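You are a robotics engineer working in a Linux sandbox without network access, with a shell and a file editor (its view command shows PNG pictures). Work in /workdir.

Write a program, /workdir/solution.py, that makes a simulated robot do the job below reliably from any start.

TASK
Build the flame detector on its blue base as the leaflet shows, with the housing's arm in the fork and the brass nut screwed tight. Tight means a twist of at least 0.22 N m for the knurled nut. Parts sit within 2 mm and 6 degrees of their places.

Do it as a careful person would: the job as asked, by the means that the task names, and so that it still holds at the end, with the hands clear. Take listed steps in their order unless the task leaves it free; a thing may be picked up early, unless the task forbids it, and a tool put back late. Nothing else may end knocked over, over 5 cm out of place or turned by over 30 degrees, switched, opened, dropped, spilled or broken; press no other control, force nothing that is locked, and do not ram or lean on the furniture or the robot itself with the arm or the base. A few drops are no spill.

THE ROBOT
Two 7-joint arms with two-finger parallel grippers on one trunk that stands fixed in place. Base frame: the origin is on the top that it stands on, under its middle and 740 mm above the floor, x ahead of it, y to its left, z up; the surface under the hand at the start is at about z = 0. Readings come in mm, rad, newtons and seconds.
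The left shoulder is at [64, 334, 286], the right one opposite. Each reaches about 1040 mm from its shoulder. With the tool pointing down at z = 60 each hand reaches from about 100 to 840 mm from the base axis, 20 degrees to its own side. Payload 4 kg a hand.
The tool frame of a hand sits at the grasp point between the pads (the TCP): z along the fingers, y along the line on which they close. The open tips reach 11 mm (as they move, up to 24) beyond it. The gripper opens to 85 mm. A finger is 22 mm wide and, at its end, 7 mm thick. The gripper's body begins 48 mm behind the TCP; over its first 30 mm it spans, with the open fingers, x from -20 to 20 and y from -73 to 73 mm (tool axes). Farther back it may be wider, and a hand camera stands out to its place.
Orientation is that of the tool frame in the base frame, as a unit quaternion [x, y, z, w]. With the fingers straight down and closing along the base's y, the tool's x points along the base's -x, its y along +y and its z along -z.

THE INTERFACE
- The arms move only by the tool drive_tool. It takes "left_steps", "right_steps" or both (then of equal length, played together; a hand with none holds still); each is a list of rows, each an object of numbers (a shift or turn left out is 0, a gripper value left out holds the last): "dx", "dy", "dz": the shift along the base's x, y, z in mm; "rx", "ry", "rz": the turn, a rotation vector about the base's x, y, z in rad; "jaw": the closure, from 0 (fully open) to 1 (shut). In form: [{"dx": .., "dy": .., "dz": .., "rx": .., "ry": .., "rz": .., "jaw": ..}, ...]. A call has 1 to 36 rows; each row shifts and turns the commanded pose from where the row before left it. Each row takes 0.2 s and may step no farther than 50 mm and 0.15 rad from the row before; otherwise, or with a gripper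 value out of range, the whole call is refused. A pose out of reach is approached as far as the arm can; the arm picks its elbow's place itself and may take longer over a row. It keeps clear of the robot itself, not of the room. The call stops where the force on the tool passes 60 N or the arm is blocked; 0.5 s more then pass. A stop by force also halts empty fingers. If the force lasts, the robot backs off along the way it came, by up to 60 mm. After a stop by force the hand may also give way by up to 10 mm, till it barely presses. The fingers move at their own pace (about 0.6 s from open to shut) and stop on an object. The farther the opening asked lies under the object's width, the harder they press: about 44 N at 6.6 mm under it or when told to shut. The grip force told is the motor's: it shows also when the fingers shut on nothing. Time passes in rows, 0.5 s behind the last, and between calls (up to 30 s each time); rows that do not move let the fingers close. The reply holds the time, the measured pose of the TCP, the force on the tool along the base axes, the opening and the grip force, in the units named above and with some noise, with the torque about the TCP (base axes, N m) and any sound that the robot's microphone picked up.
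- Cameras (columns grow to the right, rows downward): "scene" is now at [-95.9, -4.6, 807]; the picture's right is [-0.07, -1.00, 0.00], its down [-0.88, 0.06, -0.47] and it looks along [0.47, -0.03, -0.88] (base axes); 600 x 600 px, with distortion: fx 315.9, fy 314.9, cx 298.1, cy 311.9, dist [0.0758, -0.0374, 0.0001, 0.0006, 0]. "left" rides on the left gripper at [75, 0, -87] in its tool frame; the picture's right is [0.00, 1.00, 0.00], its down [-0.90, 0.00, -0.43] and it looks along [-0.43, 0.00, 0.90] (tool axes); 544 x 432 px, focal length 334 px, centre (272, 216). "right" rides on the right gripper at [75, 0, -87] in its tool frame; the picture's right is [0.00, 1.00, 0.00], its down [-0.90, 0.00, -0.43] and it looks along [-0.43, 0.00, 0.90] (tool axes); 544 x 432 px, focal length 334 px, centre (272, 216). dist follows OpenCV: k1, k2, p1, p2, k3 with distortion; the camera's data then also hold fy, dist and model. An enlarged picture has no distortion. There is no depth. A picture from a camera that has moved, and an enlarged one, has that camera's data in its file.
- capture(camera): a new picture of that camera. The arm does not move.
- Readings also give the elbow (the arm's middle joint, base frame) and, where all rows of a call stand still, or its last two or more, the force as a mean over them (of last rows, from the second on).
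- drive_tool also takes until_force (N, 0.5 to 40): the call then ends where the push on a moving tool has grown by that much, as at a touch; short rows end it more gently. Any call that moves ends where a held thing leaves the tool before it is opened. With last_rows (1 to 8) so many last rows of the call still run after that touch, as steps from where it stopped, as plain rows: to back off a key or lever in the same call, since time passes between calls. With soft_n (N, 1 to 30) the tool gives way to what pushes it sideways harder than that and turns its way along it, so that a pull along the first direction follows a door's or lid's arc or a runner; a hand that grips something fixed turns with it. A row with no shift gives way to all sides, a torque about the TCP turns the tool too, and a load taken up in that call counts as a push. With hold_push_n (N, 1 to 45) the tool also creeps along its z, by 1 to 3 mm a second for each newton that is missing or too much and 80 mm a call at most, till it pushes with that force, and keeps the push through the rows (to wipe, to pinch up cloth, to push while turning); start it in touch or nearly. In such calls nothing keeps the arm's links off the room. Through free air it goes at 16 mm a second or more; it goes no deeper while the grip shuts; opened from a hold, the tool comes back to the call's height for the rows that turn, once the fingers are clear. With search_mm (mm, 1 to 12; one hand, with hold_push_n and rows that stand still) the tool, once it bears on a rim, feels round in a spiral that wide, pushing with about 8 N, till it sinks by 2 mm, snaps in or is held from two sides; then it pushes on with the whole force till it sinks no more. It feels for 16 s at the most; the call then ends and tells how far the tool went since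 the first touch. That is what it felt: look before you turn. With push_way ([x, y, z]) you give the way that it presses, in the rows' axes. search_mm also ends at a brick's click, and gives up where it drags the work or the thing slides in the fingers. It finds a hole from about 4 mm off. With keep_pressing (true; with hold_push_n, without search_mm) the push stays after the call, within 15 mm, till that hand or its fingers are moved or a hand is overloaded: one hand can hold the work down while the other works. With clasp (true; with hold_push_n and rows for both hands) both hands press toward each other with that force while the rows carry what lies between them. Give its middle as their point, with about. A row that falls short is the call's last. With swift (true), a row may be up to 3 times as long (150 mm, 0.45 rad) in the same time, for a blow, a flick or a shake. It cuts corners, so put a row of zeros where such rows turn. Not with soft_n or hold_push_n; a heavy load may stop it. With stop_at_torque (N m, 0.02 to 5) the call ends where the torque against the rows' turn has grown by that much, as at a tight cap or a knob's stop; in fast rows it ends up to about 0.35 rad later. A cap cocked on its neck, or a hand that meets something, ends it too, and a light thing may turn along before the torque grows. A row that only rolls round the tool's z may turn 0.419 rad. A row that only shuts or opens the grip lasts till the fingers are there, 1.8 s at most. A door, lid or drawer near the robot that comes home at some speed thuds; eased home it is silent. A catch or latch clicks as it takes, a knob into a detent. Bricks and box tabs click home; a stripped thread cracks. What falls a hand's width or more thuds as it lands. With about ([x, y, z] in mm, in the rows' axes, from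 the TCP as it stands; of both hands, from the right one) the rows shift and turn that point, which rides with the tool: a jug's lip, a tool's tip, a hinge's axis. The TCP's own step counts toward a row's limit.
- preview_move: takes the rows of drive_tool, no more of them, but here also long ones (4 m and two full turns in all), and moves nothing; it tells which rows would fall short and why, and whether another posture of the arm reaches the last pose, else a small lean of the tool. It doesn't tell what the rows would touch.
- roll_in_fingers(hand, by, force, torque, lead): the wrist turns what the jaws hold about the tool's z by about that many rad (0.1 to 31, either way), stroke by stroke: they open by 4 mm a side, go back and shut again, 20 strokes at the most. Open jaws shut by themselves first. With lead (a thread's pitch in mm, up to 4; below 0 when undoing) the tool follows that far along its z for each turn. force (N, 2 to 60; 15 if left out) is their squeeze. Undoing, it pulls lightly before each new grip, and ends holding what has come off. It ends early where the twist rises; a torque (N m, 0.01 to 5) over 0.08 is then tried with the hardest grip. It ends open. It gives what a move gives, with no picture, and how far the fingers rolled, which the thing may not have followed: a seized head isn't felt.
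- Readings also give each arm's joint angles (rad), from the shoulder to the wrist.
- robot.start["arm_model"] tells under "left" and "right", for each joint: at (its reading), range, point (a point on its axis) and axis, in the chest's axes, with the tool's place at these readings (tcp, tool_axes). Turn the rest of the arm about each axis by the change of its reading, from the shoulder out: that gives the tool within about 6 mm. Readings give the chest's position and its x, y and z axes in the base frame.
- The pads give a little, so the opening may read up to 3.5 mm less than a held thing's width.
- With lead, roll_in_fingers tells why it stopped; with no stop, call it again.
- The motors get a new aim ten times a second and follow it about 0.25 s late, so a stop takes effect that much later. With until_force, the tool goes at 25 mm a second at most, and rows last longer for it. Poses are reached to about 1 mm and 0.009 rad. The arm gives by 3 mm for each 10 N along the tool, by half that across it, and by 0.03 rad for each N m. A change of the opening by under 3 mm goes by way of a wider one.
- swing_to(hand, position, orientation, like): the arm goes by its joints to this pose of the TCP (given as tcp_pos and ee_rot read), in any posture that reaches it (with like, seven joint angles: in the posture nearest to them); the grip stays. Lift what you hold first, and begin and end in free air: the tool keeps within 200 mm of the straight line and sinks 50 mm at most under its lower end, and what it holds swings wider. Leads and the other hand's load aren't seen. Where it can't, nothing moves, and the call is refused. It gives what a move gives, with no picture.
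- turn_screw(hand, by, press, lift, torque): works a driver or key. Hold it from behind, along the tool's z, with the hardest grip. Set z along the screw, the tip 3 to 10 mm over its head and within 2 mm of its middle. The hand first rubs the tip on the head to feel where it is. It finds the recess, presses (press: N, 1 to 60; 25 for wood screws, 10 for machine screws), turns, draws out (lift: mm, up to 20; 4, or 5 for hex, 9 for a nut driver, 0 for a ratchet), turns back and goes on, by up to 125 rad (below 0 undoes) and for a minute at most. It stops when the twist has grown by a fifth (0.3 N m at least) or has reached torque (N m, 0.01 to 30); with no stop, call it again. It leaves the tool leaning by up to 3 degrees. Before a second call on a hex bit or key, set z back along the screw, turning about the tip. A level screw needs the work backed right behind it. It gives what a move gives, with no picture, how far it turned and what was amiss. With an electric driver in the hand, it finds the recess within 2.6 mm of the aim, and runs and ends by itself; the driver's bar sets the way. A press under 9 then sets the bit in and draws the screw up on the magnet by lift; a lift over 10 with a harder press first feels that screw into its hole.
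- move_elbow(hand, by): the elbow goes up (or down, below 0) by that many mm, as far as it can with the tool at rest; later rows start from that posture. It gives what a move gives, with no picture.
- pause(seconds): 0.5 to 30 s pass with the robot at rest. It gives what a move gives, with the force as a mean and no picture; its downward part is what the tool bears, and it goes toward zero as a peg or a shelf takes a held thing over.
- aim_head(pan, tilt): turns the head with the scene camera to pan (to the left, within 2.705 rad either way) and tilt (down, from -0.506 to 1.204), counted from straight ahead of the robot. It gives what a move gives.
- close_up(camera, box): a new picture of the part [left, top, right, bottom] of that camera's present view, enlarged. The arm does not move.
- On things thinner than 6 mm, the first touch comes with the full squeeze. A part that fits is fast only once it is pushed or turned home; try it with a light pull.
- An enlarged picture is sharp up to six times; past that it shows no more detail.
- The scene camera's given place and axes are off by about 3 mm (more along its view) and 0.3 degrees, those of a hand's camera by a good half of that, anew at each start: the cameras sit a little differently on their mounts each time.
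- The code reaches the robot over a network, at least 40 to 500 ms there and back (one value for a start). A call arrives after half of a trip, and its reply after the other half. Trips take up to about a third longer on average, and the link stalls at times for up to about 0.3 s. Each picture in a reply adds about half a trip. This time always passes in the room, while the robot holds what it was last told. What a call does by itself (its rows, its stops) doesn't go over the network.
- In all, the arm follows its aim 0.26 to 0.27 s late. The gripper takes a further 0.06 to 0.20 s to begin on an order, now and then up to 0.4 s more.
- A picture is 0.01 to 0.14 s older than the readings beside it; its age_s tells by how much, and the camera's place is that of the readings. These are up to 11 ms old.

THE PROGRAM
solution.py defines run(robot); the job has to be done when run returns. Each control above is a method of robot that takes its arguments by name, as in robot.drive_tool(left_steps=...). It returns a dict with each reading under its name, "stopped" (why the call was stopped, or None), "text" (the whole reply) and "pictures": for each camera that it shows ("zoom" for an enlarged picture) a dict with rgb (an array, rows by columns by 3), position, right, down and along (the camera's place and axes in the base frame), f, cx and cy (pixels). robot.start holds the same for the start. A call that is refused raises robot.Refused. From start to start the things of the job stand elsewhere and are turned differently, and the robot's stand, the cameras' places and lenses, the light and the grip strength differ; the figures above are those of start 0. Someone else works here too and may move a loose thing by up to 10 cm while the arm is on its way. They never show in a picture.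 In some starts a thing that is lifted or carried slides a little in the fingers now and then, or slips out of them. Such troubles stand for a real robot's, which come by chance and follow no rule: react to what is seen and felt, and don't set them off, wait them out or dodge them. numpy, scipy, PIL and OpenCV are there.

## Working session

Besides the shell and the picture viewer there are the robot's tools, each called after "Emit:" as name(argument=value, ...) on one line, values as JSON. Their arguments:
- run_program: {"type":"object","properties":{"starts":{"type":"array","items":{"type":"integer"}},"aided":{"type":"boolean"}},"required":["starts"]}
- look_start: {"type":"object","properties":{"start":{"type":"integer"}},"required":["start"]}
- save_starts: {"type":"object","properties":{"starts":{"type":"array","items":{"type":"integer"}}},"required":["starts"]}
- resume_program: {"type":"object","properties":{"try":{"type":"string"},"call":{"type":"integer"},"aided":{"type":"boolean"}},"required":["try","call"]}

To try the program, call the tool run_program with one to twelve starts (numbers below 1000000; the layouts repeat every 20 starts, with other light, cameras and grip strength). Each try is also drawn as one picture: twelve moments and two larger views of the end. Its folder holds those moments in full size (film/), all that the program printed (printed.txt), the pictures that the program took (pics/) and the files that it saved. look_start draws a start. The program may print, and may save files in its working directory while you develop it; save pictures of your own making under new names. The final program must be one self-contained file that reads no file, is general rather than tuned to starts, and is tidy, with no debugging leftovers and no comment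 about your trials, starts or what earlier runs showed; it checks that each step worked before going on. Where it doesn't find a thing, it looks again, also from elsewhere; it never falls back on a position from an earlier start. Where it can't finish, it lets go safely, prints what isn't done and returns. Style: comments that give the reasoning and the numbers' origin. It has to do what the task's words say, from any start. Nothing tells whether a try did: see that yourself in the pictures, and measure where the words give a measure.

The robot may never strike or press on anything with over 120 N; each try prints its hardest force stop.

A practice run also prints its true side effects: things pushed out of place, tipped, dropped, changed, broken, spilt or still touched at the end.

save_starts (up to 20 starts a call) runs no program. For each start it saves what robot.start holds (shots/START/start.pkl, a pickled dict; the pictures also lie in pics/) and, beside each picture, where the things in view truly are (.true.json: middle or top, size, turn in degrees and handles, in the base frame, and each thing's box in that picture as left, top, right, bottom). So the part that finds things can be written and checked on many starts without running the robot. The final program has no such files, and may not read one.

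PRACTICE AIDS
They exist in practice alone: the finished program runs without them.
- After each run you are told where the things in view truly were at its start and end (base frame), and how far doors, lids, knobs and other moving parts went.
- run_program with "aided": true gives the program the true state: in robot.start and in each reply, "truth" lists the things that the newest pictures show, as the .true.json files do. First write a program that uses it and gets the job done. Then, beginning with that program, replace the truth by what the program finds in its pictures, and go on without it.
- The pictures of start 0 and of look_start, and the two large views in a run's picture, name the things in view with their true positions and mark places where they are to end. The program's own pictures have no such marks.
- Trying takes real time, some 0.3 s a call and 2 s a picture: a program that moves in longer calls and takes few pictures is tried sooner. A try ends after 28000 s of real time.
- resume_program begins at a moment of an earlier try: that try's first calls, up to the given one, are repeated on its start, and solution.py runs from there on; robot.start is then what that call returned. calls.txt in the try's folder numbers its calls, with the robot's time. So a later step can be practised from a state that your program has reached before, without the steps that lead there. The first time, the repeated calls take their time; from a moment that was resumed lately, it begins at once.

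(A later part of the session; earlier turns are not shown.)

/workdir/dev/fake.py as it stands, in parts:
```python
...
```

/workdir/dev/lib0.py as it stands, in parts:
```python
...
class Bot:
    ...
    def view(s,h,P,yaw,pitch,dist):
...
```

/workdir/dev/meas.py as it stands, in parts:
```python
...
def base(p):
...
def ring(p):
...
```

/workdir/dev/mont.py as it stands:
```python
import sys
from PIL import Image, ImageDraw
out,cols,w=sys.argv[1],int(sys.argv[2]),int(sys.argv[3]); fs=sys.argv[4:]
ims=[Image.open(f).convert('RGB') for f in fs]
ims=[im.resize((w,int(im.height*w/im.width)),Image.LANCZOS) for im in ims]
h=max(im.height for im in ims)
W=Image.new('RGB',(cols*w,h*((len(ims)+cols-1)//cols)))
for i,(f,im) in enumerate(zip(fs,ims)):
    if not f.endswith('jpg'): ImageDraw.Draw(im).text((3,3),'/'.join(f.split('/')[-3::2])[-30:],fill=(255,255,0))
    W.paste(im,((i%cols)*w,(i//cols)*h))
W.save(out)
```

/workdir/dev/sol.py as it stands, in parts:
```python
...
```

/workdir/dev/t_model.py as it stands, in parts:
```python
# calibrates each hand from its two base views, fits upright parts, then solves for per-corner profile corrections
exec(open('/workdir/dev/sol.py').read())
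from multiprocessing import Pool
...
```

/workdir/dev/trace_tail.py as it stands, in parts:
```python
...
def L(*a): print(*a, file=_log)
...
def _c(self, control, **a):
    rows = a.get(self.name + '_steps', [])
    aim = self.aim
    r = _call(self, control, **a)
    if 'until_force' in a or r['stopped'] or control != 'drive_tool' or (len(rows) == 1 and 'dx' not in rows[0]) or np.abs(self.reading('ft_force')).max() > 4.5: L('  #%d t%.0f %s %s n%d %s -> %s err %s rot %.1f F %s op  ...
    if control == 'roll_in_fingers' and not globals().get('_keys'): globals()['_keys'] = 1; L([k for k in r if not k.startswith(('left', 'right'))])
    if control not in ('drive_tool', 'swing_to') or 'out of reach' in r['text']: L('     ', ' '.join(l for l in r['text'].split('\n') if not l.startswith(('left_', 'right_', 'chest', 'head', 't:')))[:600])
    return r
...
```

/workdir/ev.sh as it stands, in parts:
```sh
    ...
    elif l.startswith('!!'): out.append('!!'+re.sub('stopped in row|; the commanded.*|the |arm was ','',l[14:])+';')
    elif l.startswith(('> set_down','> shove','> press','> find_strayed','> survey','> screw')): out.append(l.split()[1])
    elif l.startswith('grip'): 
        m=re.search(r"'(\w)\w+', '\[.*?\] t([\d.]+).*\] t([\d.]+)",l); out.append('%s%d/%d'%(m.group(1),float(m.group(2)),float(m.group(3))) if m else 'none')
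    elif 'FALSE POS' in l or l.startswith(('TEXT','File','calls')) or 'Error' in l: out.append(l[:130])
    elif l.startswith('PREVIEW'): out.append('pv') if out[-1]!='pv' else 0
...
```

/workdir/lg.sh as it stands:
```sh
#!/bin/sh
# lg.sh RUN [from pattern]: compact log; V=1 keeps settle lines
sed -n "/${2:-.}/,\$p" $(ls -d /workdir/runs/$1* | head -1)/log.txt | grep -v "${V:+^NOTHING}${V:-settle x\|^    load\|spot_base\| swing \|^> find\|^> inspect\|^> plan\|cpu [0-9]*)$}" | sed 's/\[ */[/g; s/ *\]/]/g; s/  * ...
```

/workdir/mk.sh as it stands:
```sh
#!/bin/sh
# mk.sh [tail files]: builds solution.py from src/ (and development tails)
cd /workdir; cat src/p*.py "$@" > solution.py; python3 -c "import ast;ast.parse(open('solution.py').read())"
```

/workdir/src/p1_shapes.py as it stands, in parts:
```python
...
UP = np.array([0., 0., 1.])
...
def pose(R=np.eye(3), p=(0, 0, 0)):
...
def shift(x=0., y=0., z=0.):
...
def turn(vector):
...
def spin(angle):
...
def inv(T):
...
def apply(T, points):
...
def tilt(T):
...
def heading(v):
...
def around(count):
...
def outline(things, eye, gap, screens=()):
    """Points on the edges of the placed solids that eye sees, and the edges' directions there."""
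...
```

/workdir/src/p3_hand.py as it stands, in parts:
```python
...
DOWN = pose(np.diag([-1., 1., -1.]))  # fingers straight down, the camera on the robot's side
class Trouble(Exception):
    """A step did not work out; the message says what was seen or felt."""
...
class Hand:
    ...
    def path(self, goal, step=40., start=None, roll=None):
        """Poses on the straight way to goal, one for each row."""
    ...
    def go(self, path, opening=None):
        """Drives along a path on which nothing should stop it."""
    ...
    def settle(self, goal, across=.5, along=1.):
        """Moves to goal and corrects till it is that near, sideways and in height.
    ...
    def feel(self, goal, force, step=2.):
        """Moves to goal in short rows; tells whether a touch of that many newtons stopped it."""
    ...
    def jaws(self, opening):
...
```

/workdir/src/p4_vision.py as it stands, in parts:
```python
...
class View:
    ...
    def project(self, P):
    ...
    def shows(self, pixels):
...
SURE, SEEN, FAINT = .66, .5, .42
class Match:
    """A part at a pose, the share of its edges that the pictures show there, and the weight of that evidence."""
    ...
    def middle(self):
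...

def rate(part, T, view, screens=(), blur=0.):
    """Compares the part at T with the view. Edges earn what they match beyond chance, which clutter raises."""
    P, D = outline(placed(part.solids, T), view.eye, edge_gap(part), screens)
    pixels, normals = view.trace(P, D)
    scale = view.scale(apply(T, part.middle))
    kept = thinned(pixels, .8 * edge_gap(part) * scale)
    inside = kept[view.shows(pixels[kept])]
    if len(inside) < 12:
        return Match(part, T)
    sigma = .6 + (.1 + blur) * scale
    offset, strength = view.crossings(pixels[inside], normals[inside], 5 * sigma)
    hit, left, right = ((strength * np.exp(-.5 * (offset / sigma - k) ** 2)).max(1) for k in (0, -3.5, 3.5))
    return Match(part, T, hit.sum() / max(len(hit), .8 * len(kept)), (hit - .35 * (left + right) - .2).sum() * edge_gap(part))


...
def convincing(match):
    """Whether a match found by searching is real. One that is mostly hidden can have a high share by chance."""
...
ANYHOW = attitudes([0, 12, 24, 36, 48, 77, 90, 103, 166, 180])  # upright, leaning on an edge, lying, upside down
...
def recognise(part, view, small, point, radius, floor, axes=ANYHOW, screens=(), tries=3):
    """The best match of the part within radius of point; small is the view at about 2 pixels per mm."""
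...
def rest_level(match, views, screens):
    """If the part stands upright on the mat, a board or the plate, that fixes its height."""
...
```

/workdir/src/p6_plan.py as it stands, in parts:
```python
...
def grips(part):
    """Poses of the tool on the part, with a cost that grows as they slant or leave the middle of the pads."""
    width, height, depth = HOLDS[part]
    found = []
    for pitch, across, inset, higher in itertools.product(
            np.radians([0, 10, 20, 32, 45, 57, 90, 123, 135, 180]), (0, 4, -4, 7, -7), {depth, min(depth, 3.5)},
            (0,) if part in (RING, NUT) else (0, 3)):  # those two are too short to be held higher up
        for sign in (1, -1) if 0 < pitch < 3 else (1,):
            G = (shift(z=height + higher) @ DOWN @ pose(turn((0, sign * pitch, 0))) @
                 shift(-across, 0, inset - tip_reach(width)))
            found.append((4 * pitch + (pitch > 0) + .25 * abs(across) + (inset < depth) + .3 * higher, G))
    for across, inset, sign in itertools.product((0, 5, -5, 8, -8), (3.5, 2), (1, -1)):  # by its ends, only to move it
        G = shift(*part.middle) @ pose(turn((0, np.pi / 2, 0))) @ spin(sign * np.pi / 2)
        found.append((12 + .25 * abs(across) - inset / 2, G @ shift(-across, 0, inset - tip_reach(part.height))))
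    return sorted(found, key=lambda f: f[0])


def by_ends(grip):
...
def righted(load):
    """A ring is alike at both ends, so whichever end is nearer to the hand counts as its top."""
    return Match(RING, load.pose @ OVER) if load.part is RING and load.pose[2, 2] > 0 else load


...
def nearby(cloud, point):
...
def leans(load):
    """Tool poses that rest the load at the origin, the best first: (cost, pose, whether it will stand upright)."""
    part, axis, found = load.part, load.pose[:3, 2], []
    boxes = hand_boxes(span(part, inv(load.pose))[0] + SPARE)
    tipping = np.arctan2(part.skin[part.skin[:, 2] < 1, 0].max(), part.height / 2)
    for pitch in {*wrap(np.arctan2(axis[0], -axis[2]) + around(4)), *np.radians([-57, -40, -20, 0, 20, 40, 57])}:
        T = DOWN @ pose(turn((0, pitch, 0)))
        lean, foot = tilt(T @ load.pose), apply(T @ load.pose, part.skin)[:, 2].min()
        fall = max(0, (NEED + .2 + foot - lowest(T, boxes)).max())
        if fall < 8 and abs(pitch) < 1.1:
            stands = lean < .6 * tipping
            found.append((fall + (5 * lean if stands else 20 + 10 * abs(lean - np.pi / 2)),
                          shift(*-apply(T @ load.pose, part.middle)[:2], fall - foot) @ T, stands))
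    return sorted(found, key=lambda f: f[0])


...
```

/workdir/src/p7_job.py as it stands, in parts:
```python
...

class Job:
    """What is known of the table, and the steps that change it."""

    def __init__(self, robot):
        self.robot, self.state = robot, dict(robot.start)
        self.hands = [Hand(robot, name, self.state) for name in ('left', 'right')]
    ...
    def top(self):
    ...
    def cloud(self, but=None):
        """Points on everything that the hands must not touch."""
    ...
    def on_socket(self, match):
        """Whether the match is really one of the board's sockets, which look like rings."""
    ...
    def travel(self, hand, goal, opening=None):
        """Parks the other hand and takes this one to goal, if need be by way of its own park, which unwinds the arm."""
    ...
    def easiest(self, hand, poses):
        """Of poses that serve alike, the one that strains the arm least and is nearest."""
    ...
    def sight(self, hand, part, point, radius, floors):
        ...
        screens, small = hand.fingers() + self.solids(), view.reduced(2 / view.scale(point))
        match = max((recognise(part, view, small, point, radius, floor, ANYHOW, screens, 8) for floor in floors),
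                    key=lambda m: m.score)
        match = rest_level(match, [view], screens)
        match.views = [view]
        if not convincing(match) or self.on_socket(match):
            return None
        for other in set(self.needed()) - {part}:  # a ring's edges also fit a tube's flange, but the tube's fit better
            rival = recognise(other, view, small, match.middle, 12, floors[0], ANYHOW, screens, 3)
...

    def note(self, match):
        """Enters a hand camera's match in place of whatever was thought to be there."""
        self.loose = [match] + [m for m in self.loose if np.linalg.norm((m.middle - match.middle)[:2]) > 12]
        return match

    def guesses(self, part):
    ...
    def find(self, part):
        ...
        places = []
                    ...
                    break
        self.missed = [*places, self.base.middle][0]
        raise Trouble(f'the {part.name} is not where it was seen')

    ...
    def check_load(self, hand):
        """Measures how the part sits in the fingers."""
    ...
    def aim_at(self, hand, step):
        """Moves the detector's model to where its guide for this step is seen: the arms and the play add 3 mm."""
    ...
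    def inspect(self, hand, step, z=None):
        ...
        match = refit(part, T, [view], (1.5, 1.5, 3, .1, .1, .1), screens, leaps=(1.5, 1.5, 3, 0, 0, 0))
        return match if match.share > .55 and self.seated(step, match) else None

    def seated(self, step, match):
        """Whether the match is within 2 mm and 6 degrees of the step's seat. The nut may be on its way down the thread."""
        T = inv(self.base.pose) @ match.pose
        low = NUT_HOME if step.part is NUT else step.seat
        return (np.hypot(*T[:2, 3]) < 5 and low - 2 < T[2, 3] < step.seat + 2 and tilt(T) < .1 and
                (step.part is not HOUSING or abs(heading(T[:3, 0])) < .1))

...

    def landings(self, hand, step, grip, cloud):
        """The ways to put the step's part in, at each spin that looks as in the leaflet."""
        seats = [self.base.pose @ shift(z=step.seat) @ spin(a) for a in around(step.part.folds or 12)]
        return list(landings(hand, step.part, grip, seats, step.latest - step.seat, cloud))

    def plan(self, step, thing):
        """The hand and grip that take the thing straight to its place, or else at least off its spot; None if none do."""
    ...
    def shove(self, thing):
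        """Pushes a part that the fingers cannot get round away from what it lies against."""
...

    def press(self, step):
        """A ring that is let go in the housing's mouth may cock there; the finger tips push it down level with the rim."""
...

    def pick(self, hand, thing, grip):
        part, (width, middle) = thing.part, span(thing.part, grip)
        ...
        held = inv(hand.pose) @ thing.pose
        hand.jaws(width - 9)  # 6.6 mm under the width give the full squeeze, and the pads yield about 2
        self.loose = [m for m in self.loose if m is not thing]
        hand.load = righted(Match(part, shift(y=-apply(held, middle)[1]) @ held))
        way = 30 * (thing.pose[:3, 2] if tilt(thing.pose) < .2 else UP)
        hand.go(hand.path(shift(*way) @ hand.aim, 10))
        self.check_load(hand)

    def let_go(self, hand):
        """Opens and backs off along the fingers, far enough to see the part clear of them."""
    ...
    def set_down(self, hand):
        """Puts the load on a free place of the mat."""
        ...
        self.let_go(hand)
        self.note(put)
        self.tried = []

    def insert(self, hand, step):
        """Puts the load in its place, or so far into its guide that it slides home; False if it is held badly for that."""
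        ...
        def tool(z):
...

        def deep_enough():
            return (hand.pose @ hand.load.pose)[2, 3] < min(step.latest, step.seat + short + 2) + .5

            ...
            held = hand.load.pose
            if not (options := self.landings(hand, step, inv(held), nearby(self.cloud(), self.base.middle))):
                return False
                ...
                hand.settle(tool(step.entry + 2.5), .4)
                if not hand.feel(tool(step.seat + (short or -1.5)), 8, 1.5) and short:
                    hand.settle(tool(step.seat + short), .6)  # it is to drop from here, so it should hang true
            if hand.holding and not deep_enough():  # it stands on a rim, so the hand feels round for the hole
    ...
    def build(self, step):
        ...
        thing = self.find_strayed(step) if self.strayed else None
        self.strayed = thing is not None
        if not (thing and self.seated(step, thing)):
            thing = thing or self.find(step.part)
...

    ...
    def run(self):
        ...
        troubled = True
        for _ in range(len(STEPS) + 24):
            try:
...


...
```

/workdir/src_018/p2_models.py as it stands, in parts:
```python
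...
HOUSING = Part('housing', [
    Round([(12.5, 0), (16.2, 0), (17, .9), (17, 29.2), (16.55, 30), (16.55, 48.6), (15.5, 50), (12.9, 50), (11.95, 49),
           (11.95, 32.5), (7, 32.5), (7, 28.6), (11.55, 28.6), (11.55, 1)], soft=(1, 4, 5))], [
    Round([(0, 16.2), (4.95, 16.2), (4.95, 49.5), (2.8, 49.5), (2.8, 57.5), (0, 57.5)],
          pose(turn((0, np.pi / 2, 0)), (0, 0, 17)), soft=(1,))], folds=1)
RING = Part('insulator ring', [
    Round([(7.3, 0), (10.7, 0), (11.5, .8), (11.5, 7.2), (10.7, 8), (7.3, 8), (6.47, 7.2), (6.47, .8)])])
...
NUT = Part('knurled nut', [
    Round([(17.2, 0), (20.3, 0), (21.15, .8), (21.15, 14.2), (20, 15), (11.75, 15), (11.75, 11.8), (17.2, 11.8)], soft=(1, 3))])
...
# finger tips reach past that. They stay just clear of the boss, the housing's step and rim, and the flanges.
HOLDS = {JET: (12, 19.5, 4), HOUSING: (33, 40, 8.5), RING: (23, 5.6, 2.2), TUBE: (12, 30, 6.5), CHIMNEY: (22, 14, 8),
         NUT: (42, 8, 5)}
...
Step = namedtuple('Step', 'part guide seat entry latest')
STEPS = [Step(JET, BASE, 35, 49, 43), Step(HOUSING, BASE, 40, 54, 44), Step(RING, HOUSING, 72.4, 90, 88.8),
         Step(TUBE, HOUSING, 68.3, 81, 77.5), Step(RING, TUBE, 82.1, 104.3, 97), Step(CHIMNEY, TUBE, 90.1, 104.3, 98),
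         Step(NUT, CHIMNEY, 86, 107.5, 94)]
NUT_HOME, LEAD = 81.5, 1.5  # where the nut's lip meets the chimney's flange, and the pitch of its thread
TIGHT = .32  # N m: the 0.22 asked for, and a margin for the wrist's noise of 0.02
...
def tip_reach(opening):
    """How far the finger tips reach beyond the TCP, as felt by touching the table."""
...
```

```bash
cd /workdir && cat > dev/ed.py <<'E'
def sub(f,a,b):
    f='/workdir/src/'+[x for x in __import__('os').listdir('/workdir/src') if x.startswith(f)][0] if len(f)==2 else f
    s=open(f).read(); assert s.count(a)==1,(f,a,s.count(a)); open(f,'w').write(s.replace(a,b))
E
python3 - <<'E'
import sys; sys.path.insert(0,'/workdir/dev')
from ed import sub
sub('p4','''def rate(part, T, view, screens=(), blur=0.):
    """Compares the part at T with the view. Edges earn what they match beyond chance, which clutter raises."""
''','''def rate(part, T, view, screens=(), blur=0., fresh=False):
    """Compares the part at T with the view. Edges earn what they match beyond chance, which clutter raises.

    With fresh, edges that the screens would show without the part are left out: the housing's mouth looks like a ring.
    """
''')
sub('p4','''    inside = kept[view.shows(pixels[kept])]
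    if len(inside) < 12:''','''    if fresh and len(kept):
        kept = kept[cKDTree(view.project(outline(screens, view.eye, .6)[0])).query(pixels[kept])[0] > 1 + .4 * scale]
    inside = kept[view.shows(pixels[kept])]
    if len(inside) < 12:''')
sub('p7','''        if not convincing(match) or self.on_socket(match):
''','''        if not convincing(match) or self.on_socket(match) or rate(part, match.pose, view, screens, fresh=True).share < FAINT:
''')
sub('p7','''        return match if match.share > .55 and self.seated(step, match) else None
''','''        return match if rate(part, match.pose, view, screens, fresh=True).share > SEEN and self.seated(step, match) else None
''')
sub('p7','''        """Whether the match is within 2 mm and 6 degrees of the step's seat. The nut may be on its way down the thread."""''',
'''        """Whether the match is at the step's seat. One view gives heights to 2 mm; a part that sticks leans, or is 4 too high."""''')
sub('p7','''        low = NUT_HOME if step.part is NUT else step.seat
        return (np.hypot(*T[:2, 3]) < 5 and low - 2 < T[2, 3] < step.seat + 2 and tilt(T) < .1 and''',
'''        low = NUT_HOME if step.part is NUT else step.seat  # the nut may be on its way down the thread
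        return (np.hypot(*T[:2, 3]) < 5 and low - 3 < T[2, 3] < step.seat + 3 and tilt(T) < .1 and''')
sub('p2','RING: (23, 5.6, 2.2)','RING: (23, 5, 3)')
sub('p2','Step(RING, HOUSING, 72.4, 90, 88.8)','Step(RING, HOUSING, 72.4, 90, 88.6)')
sub('p6','''            (0,) if part in (RING, NUT) else (0, 3)):  # those two are too short to be held higher up''',
'''            (0, 1.4 if part in (RING, NUT) else 3)):  # those two are short''')
sub('p6','''(inset < depth) + .3 * higher, G))''','''(inset < depth) + (higher > 0), G))''')
sub('p7','''    def landings(self, hand, step, grip, cloud):''','''    def landings(self, hand, step, grip, cloud, give=0.):''')
sub('p7','''seats, step.latest - step.seat, cloud))''','''seats, step.latest + give - step.seat, cloud))''')
sub('p7','''inv(held), nearby(self.cloud(), self.base.middle))):''','''inv(held), nearby(self.cloud(), self.base.middle), .9)):''')
sub('p7','''< min(step.latest, step.seat + short + 2) + .5''','''< min(step.latest + .9, step.seat + short + 2.5)''')
sub('p7','''tool(step.seat + (short or -1.5)), 8, 1.5)''','''tool(step.seat + short - 1.3), 8, 1.5)''')
sub('p7','''hand.settle(tool(step.seat + short), .6)''','''hand.settle(tool(step.seat + short - .5), .6)''')
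sub('p7','''        self.missed = [*places, self.base.middle][0]
''','''        self.missed, self.strayed = [*places, self.base.middle][0], True
''')
sub('p7','''        self.strayed = thing is not None
''','''        self.strayed = thing is not None and thing.share > .6  # a doubtful match is gone for only once
''')
E
grep -n "def build" -A 28 src/p7_job.py; tail -5 runs/019_start43/calls.txt | cut -c1-200
```

```text
462:    def build(self, step):
463-        """One try at the step: it ends with the part in place, or moved to where it can be gripped better."""
464-        thing = self.find_strayed(step) if self.strayed else None
465-        self.strayed = thing is not None and thing.share > .6  # a doubtful match is gone for only once
466-        if not (thing and self.seated(step, thing)):
467-            thing = thing or self.find(step.part)
468-            if not (choice := self.plan(step, thing)):
469-                return self.press(step) if step.part is RING and thing.middle[2] > 70 else self.shove(thing)
470-            hand, grip = choice
471-            self.pick(hand, thing, grip)
472-            if not self.insert(hand, step):
473-                self.strayed = False
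474-                return self.set_down(hand)
475-            if not (thing := self.inspect(hand, step)) and step.part is RING:
476-                self.press(step)
477-                thing = self.inspect(hand, step)
478-            if not thing:
479-                return None  # the next try looks where it has got to
480-        self.loose = [m for m in self.loose if m is not thing]
481-        if step.part is NUT:
482-            thing = self.screw(step, thing)
483-        z = NUT_HOME if step.part is NUT else step.seat
484-        self.built.append(Match(step.part, shift(z=z) @ spin(heading((inv(self.base.pose) @ thing.pose)[:3, 0]))))
485-        self.strayed, self.tried = False, []
486-
487-    def recover(self):
488-        """Frees the hands and looks at the table anew."""
489-        for hand in self.hands if self.base else ():
490-            hand.aim = hand.pose
876 1778.8 s close_up
877 1780.3 s drive_tool
878 1780.7 s preview_move
879 1784.1 s drive_tool
880 1785.9 s swing_to
```

```bash
cd /workdir && python3 - <<'E'
import sys; sys.path.insert(0,'/workdir/dev')
from ed import sub
sub('p7','''        low = NUT_HOME if step.part is NUT else step.seat  # the nut may be on its way down the thread
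''','''        if step is STEPS[2] and np.hypot(*apply(T, RING.middle)[:2]) < 5:  # if it lies askew in the bore, the tube presses it flat
            return step.seat < apply(T, RING.skin)[:, 2].max() < step.entry + 1.5
        low = NUT_HOME if step.part is NUT else step.seat  # the nut may be on its way down the thread
''')
sub('p7','hold_push_n=8, search_mm=3','hold_push_n=12, search_mm=3')
E
cat > dev/sab_tail.py <<'E'


# ======== fault injection for development
_rng = [None]; _done = {}
_aim = Job.aim_at
def _sab_aim(self, hand, step):
    _aim(self, hand, step)
    if _rng[0] is None: _rng[0] = np.random.default_rng(int(abs(self.robot.start['left_tcp_pos'][0] * 10)))
    k, rng = len(self.built), _rng[0]
    if not hand.load: return
    n = _done[k] = _done.get(k, 0) + 1
    mode = SAB.get(k, '')[n - 1:n]
    a = rng.uniform(0, 7); way = np.array([np.cos(a), np.sin(a), 0])
    if mode == 'd':  # drop from the hover
        d = rng.uniform(0, 4); hand.settle(shift(*(d * way - UP * rng.uniform(0, 25))) @ hand.pose, 1)
        L('SAB drop', d); hand.jaws(hand.opening + 12); raise Trouble('sabotage drop')
    if mode == 'o':  # aim off
        L('SAB offset', 2.8 * way); self.base.pose = shift(*2.8 * way) @ self.base.pose
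Job.aim_at = _sab_aim
E
(cat dev/sab_tail.py; echo "SAB = {0:'o',1:'o',2:'ddd',3:'o',4:'o',5:'o',6:'o'}") > /tmp/sab.py; ./mk.sh dev/trace_tail.py /tmp/sab.py; sed -i "s/l.startswith(('TEXT','File','calls'))/l.startswith(('TEXT','File','calls','SAB'))/" ev.sh; sed -i "s/for k, v in a.items() if k in ('until_force', 'by', 'torque', 'hold_push_n')/for k, v in a.items() if k in ('until_force', 'by', 'torque', 'search_mm')/; s/if control not in ('drive_tool', 'swing_to') or 'out of reach' in r\['text'\]:/if control not in ('drive_tool', 'swing_to') or 'out of reach' in r['text'] or 'search_mm' in a:/" dev/trace_tail.py; ./mk.sh dev/trace_tail.py /tmp/sab.py
```

```text
(no output)
```

Emit:
run_program(starts=[60,65])

```text
start 60: the program ran to its end; ended at 2442 s after 1256 calls; force stops 0; side effects: none; picture: runs/020_start60/film.png
truly, at the start (base frame, mm): detector base middle [244.0, 19.0, 33.0], turned -64.0 degrees; flame jet middle [430.0, -246.0, 18.0], turned 5.0 degrees; collector housing middle [278.0, 204.0, 33.0], turned -90.0 degrees; insulator ring middle [271.0, -351.0, 4.0], turned -82.0 degrees; collector tube middle [372.0, -9.0, 18.0], turned -6.0 degrees; insulator ring middle [421.0, -158.0, 4.0], turned -43.0 degrees; castle chimney middle [495.0, 269.0, 15.0], turned -117.0 degrees; knurled nut middle [350.0, 165.0, 16.0], turned -90.0 degrees; flame detector leaflet middle [558.0, -65.0, 133.0], turned -90.0 degrees; detector small parts board middle [295.0, -178.0, 11.0], turned -82.0 degrees; green wipes box middle [580.0, 385.0, 40.0], turned -82.0 degrees; detector metal parts board middle [310.0, 200.0, 4.0], turned -90.0 degrees
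truly, at the end (base frame, mm): detector base middle [244.0, 19.0, 33.0], turned -64.0 degrees; flame jet middle [244.0, 19.0, 53.0], turned 51.0 degrees; collector housing middle [253.0, 0.0, 65.0], turned -64.0 degrees; insulator ring middle [141.0, -58.0, 4.0], turned -105.0 degrees; collector tube middle [372.0, -9.0, 18.0], turned -6.0 degrees; insulator ring middle [244.0, 18.0, 81.0], turned 117.0 degrees; castle chimney middle [495.0, 269.0, 15.0], turned -117.0 degrees; knurled nut middle [350.0, 165.0, 16.0], turned -90.0 degrees; centrifuge stop key middle [452.0, 804.0, 166.0], slid to -0.0 (shut 0.0, open 2.0); green wipes box middle [580.0, 385.0, 40.0], turned -82.0 degrees; centrifuge start key middle [452.0, 844.0, 166.0], slid to -0.0 (shut 0.0, open 2.0); purple glove carton middle [580.0, -385.0, 35.0], turned -96.0 degrees
truly, parts that move: centrifuge stop key slides from 0 (shut) to 2 (open) mm: -0 at the start, -0 to -0 on the way, -0 at the end; centrifuge start key slides from 0 (shut) to 2 (open) mm: -0 at the start, -0 to -0 on the way, -0 at the end
Not done: insulator ring, collector tube, insulator ring, castle chimney, knurled nut. The last trouble: the insulator ring does not go in.

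start 65: the program ran to its end; ended at 991 s after 477 calls; force stops 0; side effects: none; picture: runs/020_start65/film.png
truly, at the start (base frame, mm): detector base middle [364.0, 2.0, 33.0], turned -104.0 degrees; collector housing middle [278.0, 205.0, 33.0], turned -90.0 degrees; insulator ring middle [335.0, -211.0, 12.0], turned 98.0 degrees; collector tube middle [410.0, -202.0, 18.0], turned -99.0 degrees; insulator ring middle [238.0, 82.0, 4.0], turned -138.0 degrees; castle chimney middle [449.0, 255.0, 15.0], turned -179.0 degrees; knurled nut middle [162.0, 46.0, 8.0], turned 144.0 degrees; green wipes box middle [580.0, 385.0, 40.0], turned -82.0 degrees; flame detector leaflet middle [574.0, -12.0, 133.0], turned -87.0 degrees; detector metal parts board middle [310.0, 200.0, 4.0], turned -90.0 degrees; detector small parts board middle [297.0, -218.0, 11.0], turned -83.0 degrees
truly, at the end (base frame, mm): detector base middle [364.0, 2.0, 33.0], turned -104.0 degrees; flame jet middle [364.0, 1.0, 53.0], turned 79.0 degrees; collector housing middle [358.0, -18.0, 65.0], turned -104.0 degrees; insulator ring middle [363.0, 2.0, 81.0], turned 66.0 degrees; collector tube middle [410.0, -202.0, 18.0], turned -99.0 degrees; insulator ring middle [238.0, 82.0, 4.0], turned -138.0 degrees; castle chimney middle [449.0, 255.0, 15.0], turned -179.0 degrees; knurled nut middle [162.0, 46.0, 8.0], turned 144.0 degrees; centrifuge stop key middle [451.0, 804.0, 166.0], slid to -0.0 (shut 0.0, open 2.0); green wipes box middle [580.0, 385.0, 40.0], turned -82.0 degrees; centrifuge start key middle [451.0, 844.0, 166.0], slid to -0.0 (shut 0.0, open 2.0); purple glove carton middle [580.0, -385.0, 35.0], turned -96.0 degrees; detector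 small parts board middle [297.0, -218.0, 11.0], turned -83.0 degrees
truly, parts that move: centrifuge stop key slides from 0 (shut) to 2 (open) mm: -0 at the start, -0 to -0 on the way, -0 at the end; centrifuge start key slides from 0 (shut) to 2 (open) mm: -0 at the start, -0 to -0 on the way, -0 at the end
Not done: insulator ring, collector tube, insulator ring, castle chimney, knurled nut. The last trouble: sabotage drop.
```

```bash
cd /workdir; ./ev.sh 020 | cut -c1-1700; grep -A1 search_mm runs/020_start65/log.txt | head -8 | cut -c1-420
```

```text
== /workdir/runs/020_start60
survey | jet: r0/0 SAB offset [2.8 0.4 0. ] stop@#47 stop@#48 | housing: r0/0 v17:held0.52/0.5 SAB offset [2.5 1.2 0. ] stop@#75 stop@#76 | ring: r0/0 SAB drop 1.0896127970848792 !!insert sabotage drop; survey | ring: find_strayed v27:insp0.24/0.6 none none press | ring: find_strayed v32:insp0.26/0.3 none none press | ring: !!find insulator ring is not where it was seen; survey | ring: find_strayed v38:insp0.24/0.4 none none press | ring: find_strayed v43:insp0.24/1.0 none none press | ring: find_strayed v48:insp0.25/0.6 none none press | ring: find_strayed v53:insp0.25/0.8 none none press | ring: find_strayed v57:insp0.25/0.4 none none press | ring: find_strayed v62:insp0.23/0.1 none none press | ring: l0/0 SAB drop 0.0007244261075225467 !!insert sabotage drop; survey | ring: find_strayed v78:insp0.22/0.4 l0/3 SAB drop 1.6104790274916048 !!insert sabotage drop; survey | ring: find_strayed v86:insp0.21/1.2 l0/1 stop@#363 stop@#378 F9@#379 stop@#403 !!insert insulator ring does not go in; set_down stop@#409 survey | ring: find_strayed v100:insp0.30/1.4 l0/0 F10@#458 F14@#459 F18@#460 F20@#461 F11@#474 F14@#475 F16@#476 F20@#477 v109:insp0.17/1.2 press stop@#488 v111:insp0.29/2.7 | ring: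 find_strayed v112:insp0.17/0.1 l0/1 stop@#516 v120:insp0.31/2.5 press stop@#528 v122:insp0.20/1.4 | ring: find_strayed v123:insp0.18/0.4 l0/5 stop@#559 F13@#575 F18@#576 F19@#577 F24@#578 v133:insp0.23/0.7 press v134:aim_0.56/0.3 stop@#588 v135:insp0.16/0.5 | ring: find_strayed v136:insp0.14/0.3 l0/0 F9@#620 F14@#621 F15@#622 F20@#623 F22@#624 F22@#625 v144:insp0.20/3.0 press stop@#635 v146:insp0.12/1.5 | ring: find_strayed v147:insp0.19/1.5 l0/1 F9@#668 F9@#682 stop@#694 v161:insp0.29/4.7 
== /workdir/runs/020_start65
survey | jet: l0/0 SAB offset [-2.6 -0.9 0. ] stop@#54 stop@#55 | housing: r0/0 SAB offset [-1.2 -2.5 0. ] | ring: r0/0 SAB drop 3.412259842802092 !!insert sabotage drop; survey | ring: find_strayed v33:insp0.29/0.8 none none press | ring: find_strayed v37:insp0.25/2.2 none none press | ring: find_strayed v42:insp0.18/1.1 none none press | ring: find_strayed v47:insp0.26/2.4 none none press | ring: find_strayed v53:insp0.18/0.1 none none press | ring: find_strayed v59:insp0.28/1.6 none none press | ring: find_strayed v66:insp0.26/2.9 none none press | ring: find_strayed v72:insp0.28/0.8 none none press | ring: find_strayed v79:insp0.25/1.2 none none press | ring: find_strayed v86:insp0.24/0.5 none none press | ring: find_strayed v93:insp0.21/1.5 none none press | ring: find_strayed v100:insp0.24/1.1 none none press | ring: find_strayed v107:insp0.23/0.8 none none press | ring: find_strayed v114:insp0.25/1.2 none none press | ring: find_strayed v120:insp0.22/1.0 none none press | ring: find_strayed v127:insp0.24/0.8 none none press | ring: find_strayed v134:insp0.23/0.4 none none press | ring: find_strayed v141:insp0.24/1.7 none none press | ring: find_strayed v148:insp0.26/1.2 none none press | ring: find_strayed v155:insp0.25/1.1 none none press | ring: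 find_strayed v162:insp0.23/0.4 none none press | ring: find_strayed v169:insp0.26/1.3 none none press | ring: find_strayed v176:insp0.26/1.3 none none press | ring: find_strayed v183:insp0.23/0.5 none none press | ring: find_strayed v189:insp0.26/1.2 none none press | ring: find_strayed v196:insp0.24/0.1 none none press | ring: find_strayed v203:insp0.26/1.7 none none press | ring: find_strayed v210:insp0.25/1.9 none none
  #55 t88 l drive n1 {'search_mm': 3} -> [362.    0.1  73.3] t2.0 h49 err [  2.1  -0.5 -15.5] rot 1.4 F [-0.1  0.5  1.3] op 12.1 gf 17 q3 -0.15 q7 -1.87 stopped in row 1 (left hand): it sank and bears again, or is held from two sides; the comm
      left joints allow a turn about the tool's z of: [5.76, -2.269] the left tool went since the first touch: [1.8, -0.3, -15.4] stopped in row 1 (left hand): it sank and bears again, or is held from two sides; the commanded pose is now the measured one
```

```bash
cd /workdir && for s in 60 65; do W=170 ./lg.sh 020_start$s "SAB drop" | grep -v "^ [a-z ]* 0\.[0-9][0-9] [0-9]* \[" | head -16 | cut -c1-150; echo; done; cd runs && python3 ../dev/mont.py /workdir/m.png 4 330 020_start60/v027.jpg 020_start60/v028.jpg 020_start60/v032.jpg 020_start60/v033.jpg 020_start65/v033.jpg 020_start65/v034.jpg 020_start65/v037.jpg 020_start65/v038.jpg
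```

```text
SAB drop 1.0896127970848792
 #101 t185 r n1 -> [247.2 20.8 131.6] t0.0 h149 err [0.1 -0.1 1.] F [0.5 0.3 -1.] op 34.7 gf 0 
!! TROUBLE in insert sabotage drop
> recover
> survey
> build insulator ring
 v27 inspect ring sh 0.24 sc -12 [244.5 20.6 73.1] t3.7 h-64 moved [0.5 0.1 0.6]
 recognise v28 insulator ring sh 0.63 sc 51 [241.3 21.1 83.7] t89.2 h-7 tilt 91
 recognise v29 insulator ring sh 0.63 sc 51 [240.8 21 82.5] t89.4 h-9 tilt 91
 recognise v30 insulator ring sh 0.61 sc 50 [249.8 20.9 85.] t88.9 h-63 tilt 89
 grip None cpu 6.8
 grip None cpu 6.9
> press insulator ring
 v31 aim_at housing sh 0.62 [244.1 20.6 40.1] t0.0 h-65 moved [0.1 1 0.1]
 #131 t254 r n13 uf6 -> [245 21 113.8] t0.1 h-4 err [0.9 0.4 0.6] F [-0.9 -0.5 3.3] op 14.5 gf 0 
> build insulator ring

SAB drop 3.412259842802092
 #121 t178 r n1 -> [362.2 2.2 145.6] t0.6 h111 err [0.1 -0.6 -0.9] F [0.1 -0.2 -0.4] op 34.1 gf 0 
!! TROUBLE in insert sabotage drop
> recover
> survey
> build insulator ring
 v33 inspect ring sh 0.29 sc -12 [359.5 1.8 73.3] t4.2 h-104 moved [0 0.5 0.8]
 recognise v34 insulator ring sh 0.71 sc 61 [357.8 3.8 82.6] t85.7 h43 tilt 94
 recognise v35 insulator ring sh 0.55 sc 52 [365 1.7 103.2] t47.4 h151 tilt 47
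 grip None cpu 7.1
 grip None cpu 7.4
> press insulator ring
 v36 aim_at housing sh 0.70 [362.1 1.7 40.2] t0.0 h-104 moved [-0.5 -0.1 0.2]
 #150 t234 l n13 uf6 -> [361.6 2.4 114.1] t0.3 h-14 err [-0.5 0.7 1.] F [0.8 0.9 1.7] op 15.0 gf 0 
> build insulator ring
 v37 inspect ring sh 0.25 sc -16 [361.5 2.1 74.6] t3.3 h-104 moved [0.9 -0 2.2]
```

View /workdir/m.png

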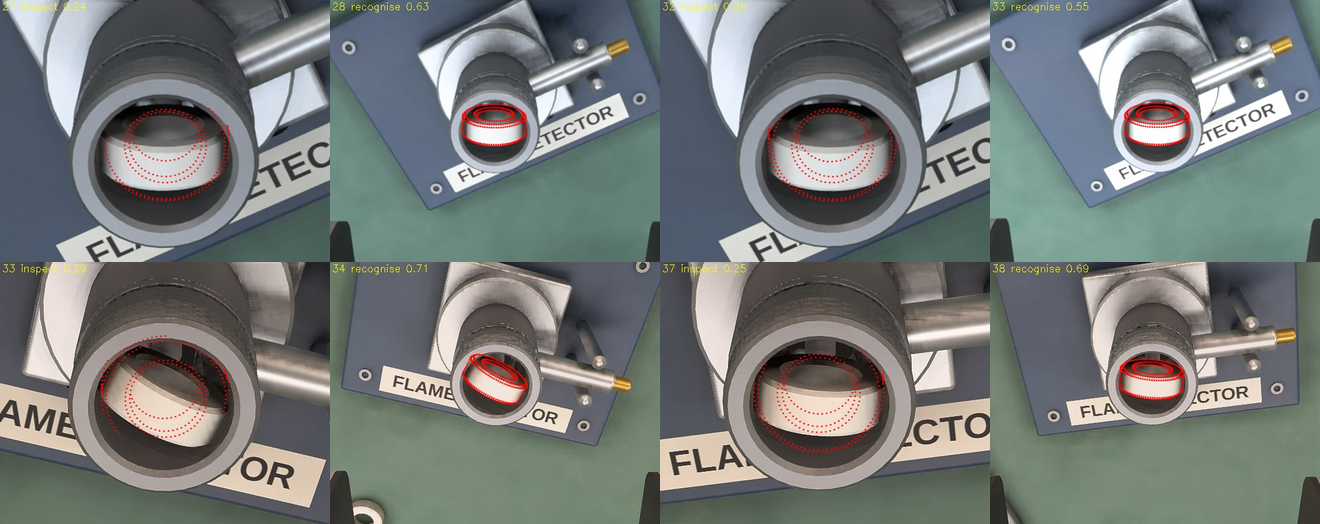

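```bash
cd /workdir && python3 - <<'E'
import sys; sys.path.insert(0,'/workdir/dev')
from ed import sub
f='/workdir/src/p7_job.py'
s=open(f).read()
a=s.index('    def press('); b=s.index('    def pick(')
s=s[:a]+'''    def touch_rim(self, step, turns, opening):
        """Lowers the finger tips on to the housing's rim, turned by one of the turns; gives the hand."""
        hand = next(h for h in self.hands if not h.parked)
        rim = shift(*self.base.pose[:2, 3], RIM + tip_reach(opening))
        goal = self.easiest(hand, [rim @ spin(a) @ DOWN for a in turns])
        self.travel(hand, shift(z=30) @ goal, opening)
        self.aim_at(hand, step)
        goal[:2, 3] = self.base.pose[:2, 3]
        hand.settle(shift(z=18) @ goal)
        hand.feel(shift(z=-2.5) @ goal, 6, 1.5)
        return hand

    def press(self, step):
        """A ring that is let go in the housing's mouth may cock there; the finger tips push it down level with the rim."""
        self.let_go(self.touch_rim(step, around(12), 14.5))  # at that opening they pass the tube and bear on the ring

    def fish(self, step, ring):
        """A ring that falls into the housing stands on edge, 2.5 mm proud of the rim; the finger tips pinch it there."""
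        hand = self.touch_rim(step, heading(ring.pose[:3, 2]) + around(2) + np.pi / 2, 18)
        below_tips = shift(z=tip_reach(RING.height) + 9) @ pose(turn((np.pi / 2, 0, 0)))
        self.lift(hand, Match(RING, below_tips @ shift(*-RING.middle)), RING.height, UP)
        self.set_down(hand)

'''+s[b:]
open(f,'w').write(s)
sub('p7','''        hand.jaws(width - 9)  # 6.6 mm under the width give the full squeeze, and the pads yield about 2
        self.loose = [m for m in self.loose if m is not thing]
        hand.load = righted(Match(part, shift(y=-apply(held, middle)[1]) @ held))
        way = 30 * (thing.pose[:3, 2] if tilt(thing.pose) < .2 else UP)
        hand.go(hand.path(shift(*way) @ hand.aim, 10))
        self.check_load(hand)
''','''        self.lift(hand, Match(part, shift(y=-apply(held, middle)[1]) @ held), width,
                  thing.pose[:3, 2] if tilt(thing.pose) < .2 else UP)  # along its axis, as it may stand in a socket

    def lift(self, hand, load, width, way):
        """Shuts the fingers on the load, which is given in the tool frame, and lifts it that way."""
        hand.jaws(max(width - 9, 1.4))  # 6.6 mm under the width give the full squeeze, and the pads yield about 2
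        self.forget(apply(hand.pose, load.middle))
        hand.load = righted(load)
        hand.go(hand.path(shift(*30 * way) @ hand.aim, 10))
        self.check_load(hand)
''')
sub('p7','''    def note(self, match):
        """Enters a hand camera's match in place of whatever was thought to be there."""
        self.loose = [match] + [m for m in self.loose if np.linalg.norm((m.middle - match.middle)[:2]) > 12]
        return match
''','''    def forget(self, point):
        self.loose = [m for m in self.loose if np.linalg.norm((m.middle - point)[:2]) > 12]

    def note(self, match):
        """Enters a hand camera's match in place of whatever was thought to be there."""
        self.forget(match.middle)
        self.loose.insert(0, match)
        return match
''')
sub('p7','''        self.loose = [m for m in self.loose if m is not thing]
        if step.part is NUT:''','''        self.forget(thing.middle)
        if step.part is NUT:''')
sub('p7','''        if step is STEPS[2] and np.hypot(*apply(T, RING.middle)[:2]) < 5:  # if it lies askew in the bore, the tube presses it flat
            return step.seat < apply(T, RING.skin)[:, 2].max() < step.entry + 1.5
''','''        if step is STEPS[2] and self.in_mouth(match) and abs(T[2, 2]) > .8:  # if it lies askew, the tube presses it flat
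            return apply(T, RING.skin)[:, 2].max() < RIM + 1
''')
sub('p7','''    def seated(self, step, match):''','''    def in_mouth(self, match):
        return match.part is RING and np.linalg.norm((match.middle - self.base.middle)[:2]) < 7 and 72 < match.middle[2] < 100

    def seated(self, step, match):''')
sub('p7','''            if not (choice := self.plan(step, thing)):
                return self.press(step) if step.part is RING and thing.middle[2] > 70 else self.shove(thing)
''','''            if self.in_mouth(thing) and abs(thing.pose[2, 2]) < .5 and thing.middle[2] < RIM:
                return self.fish(step, thing)
            if not (choice := self.plan(step, thing)):
                return self.press(step) if self.in_mouth(thing) else self.shove(thing)
''')
sub('p7','''                self.strayed = False
                return self.set_down(hand)''','''                return self.set_down(hand)''')
sub('p7','''        self.note(put)
        self.tried = []
''','''        self.note(put)
        self.strayed, self.tried = False, []
''')
sub('p7','''                    hand.settle(tool(step.seat + short - .5), .6)  # it is to drop from here, so it should hang true
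''','''                    hand.settle(tool((hand.pose @ hand.load.pose)[2, 3]), .6, 9)  # it is to drop, so it should hang true
''')
sub('p7','''        match = max((recognise(part, view, small, point, radius, floor, ANYHOW, screens, 8) for floor in floors),
                    key=lambda m: m.score)
        match = rest_level(match, [view], screens)
        match.views = [view]
        if not convincing(match) or self.on_socket(match) or rate(part, match.pose, view, screens, fresh=True).share < FAINT:
            return None
''','''        matches = [rest_level(recognise(part, view, small, point, radius, z, ANYHOW, screens, 8), [view], screens)
                   for z in floors]
        matches = [m for m in matches if convincing(m) and not self.on_socket(m) and
                   rate(part, m.pose, view, screens, fresh=True).share > FAINT]
        if not matches:
            return None
        match = max(matches, key=lambda m: m.score * m.share)
        match.views = [view]
''')
sub('p7','for _ in range(len(STEPS) + 24):','for _ in range(TRIES):')
sub('p7','''class Job:''','''TRIES = len(STEPS) + 30  # a part that lies badly, is moved or slips out takes two or three more


class Job:''')
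sub('p2','''NUT_HOME, LEAD =''','''RIM = 90.  # the top of the housing
NUT_HOME, LEAD =''')
sub('p2','Step(RING, HOUSING, 72.4, 90, 88.6)','Step(RING, HOUSING, 72.4, 90, 88.6)')
sub('p6','''        T = DOWN @ pose(turn((0, pitch, 0)))
        lean, foot''','''        T = DOWN @ pose(turn((pitch, 0, 0) if by_ends(inv(load.pose)) else (0, pitch, 0)))
        lean, foot''')
sub('p6','''            stands = lean < .6 * tipping
''','''            lean = min(lean, np.pi - lean) if part is RING else lean
            stands = lean < max(.6 * tipping, tipping - .25)
''')
sub('p6','''    """A ring is alike at both ends, so whichever end is nearer to the hand counts as its top."""''','''    """A ring is alike at both ends, so whichever end is nearer to the hand counts as its top."""''')
E
cd dev; cat > /tmp/t.py <<'E'
import sys; sys.path.insert(0,'/workdir/dev')
from fake import *
load=righted(Match(RING,shift(z=tip_reach(8)+9)@pose(turn((np.pi/2,0,0)))@shift(*-RING.middle)))
for c,T,s in leans(load): print(round(c,1),T[:3,3],np.degrees(tilt(T)).round(),s)
E
python3 /tmp/t.py; python3 t_plan.py 3 8 26
```

```text
4.4 [ 0.  21.3 36.2] 140.0 True
4.4 [  0.  -21.3  36.2] 140.0 True
20.0 [ 0.   0.  44.6] 180.0 False
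23.5 [  0.  -11.3  43. ] 160.0 False
23.5 [ 0.  11.3 43. ] 160.0 False
insulator ring ['45>0! (14s)', '57>0! (15s)', '90>0! (9s)', '90>32>0! (16s)', '57>0! (11s)', '90>0! (12s)', '90>0! (13s)', '45>0! (15s)']
knurled nut ['57! (2s)', '32! (1s)', '32! (0s)', '45! (1s)', '45! (5s)', '45! (1s)', '57! (1s)', '45! (2s)']
```

```bash
cd /workdir && cat > /tmp/cfg.py <<'E'
import os
SAB = {60: {2:'d',3:'d',5:'o',6:'o'}, 65: {0:'d',2:'d',3:'o',4:'o'}, 66: {1:'d',2:'o',4:'d',6:'d'}, 69: {2:'d',5:'d',3:'d'}}[int(os.getcwd().split('start')[-1])]
TRIES = 16
E
./mk.sh dev/trace_tail.py dev/sab_tail.py /tmp/cfg.py; sed -i "s/'> press',/'> press','> fish',/" ev.sh
```

```text
(no output)
```

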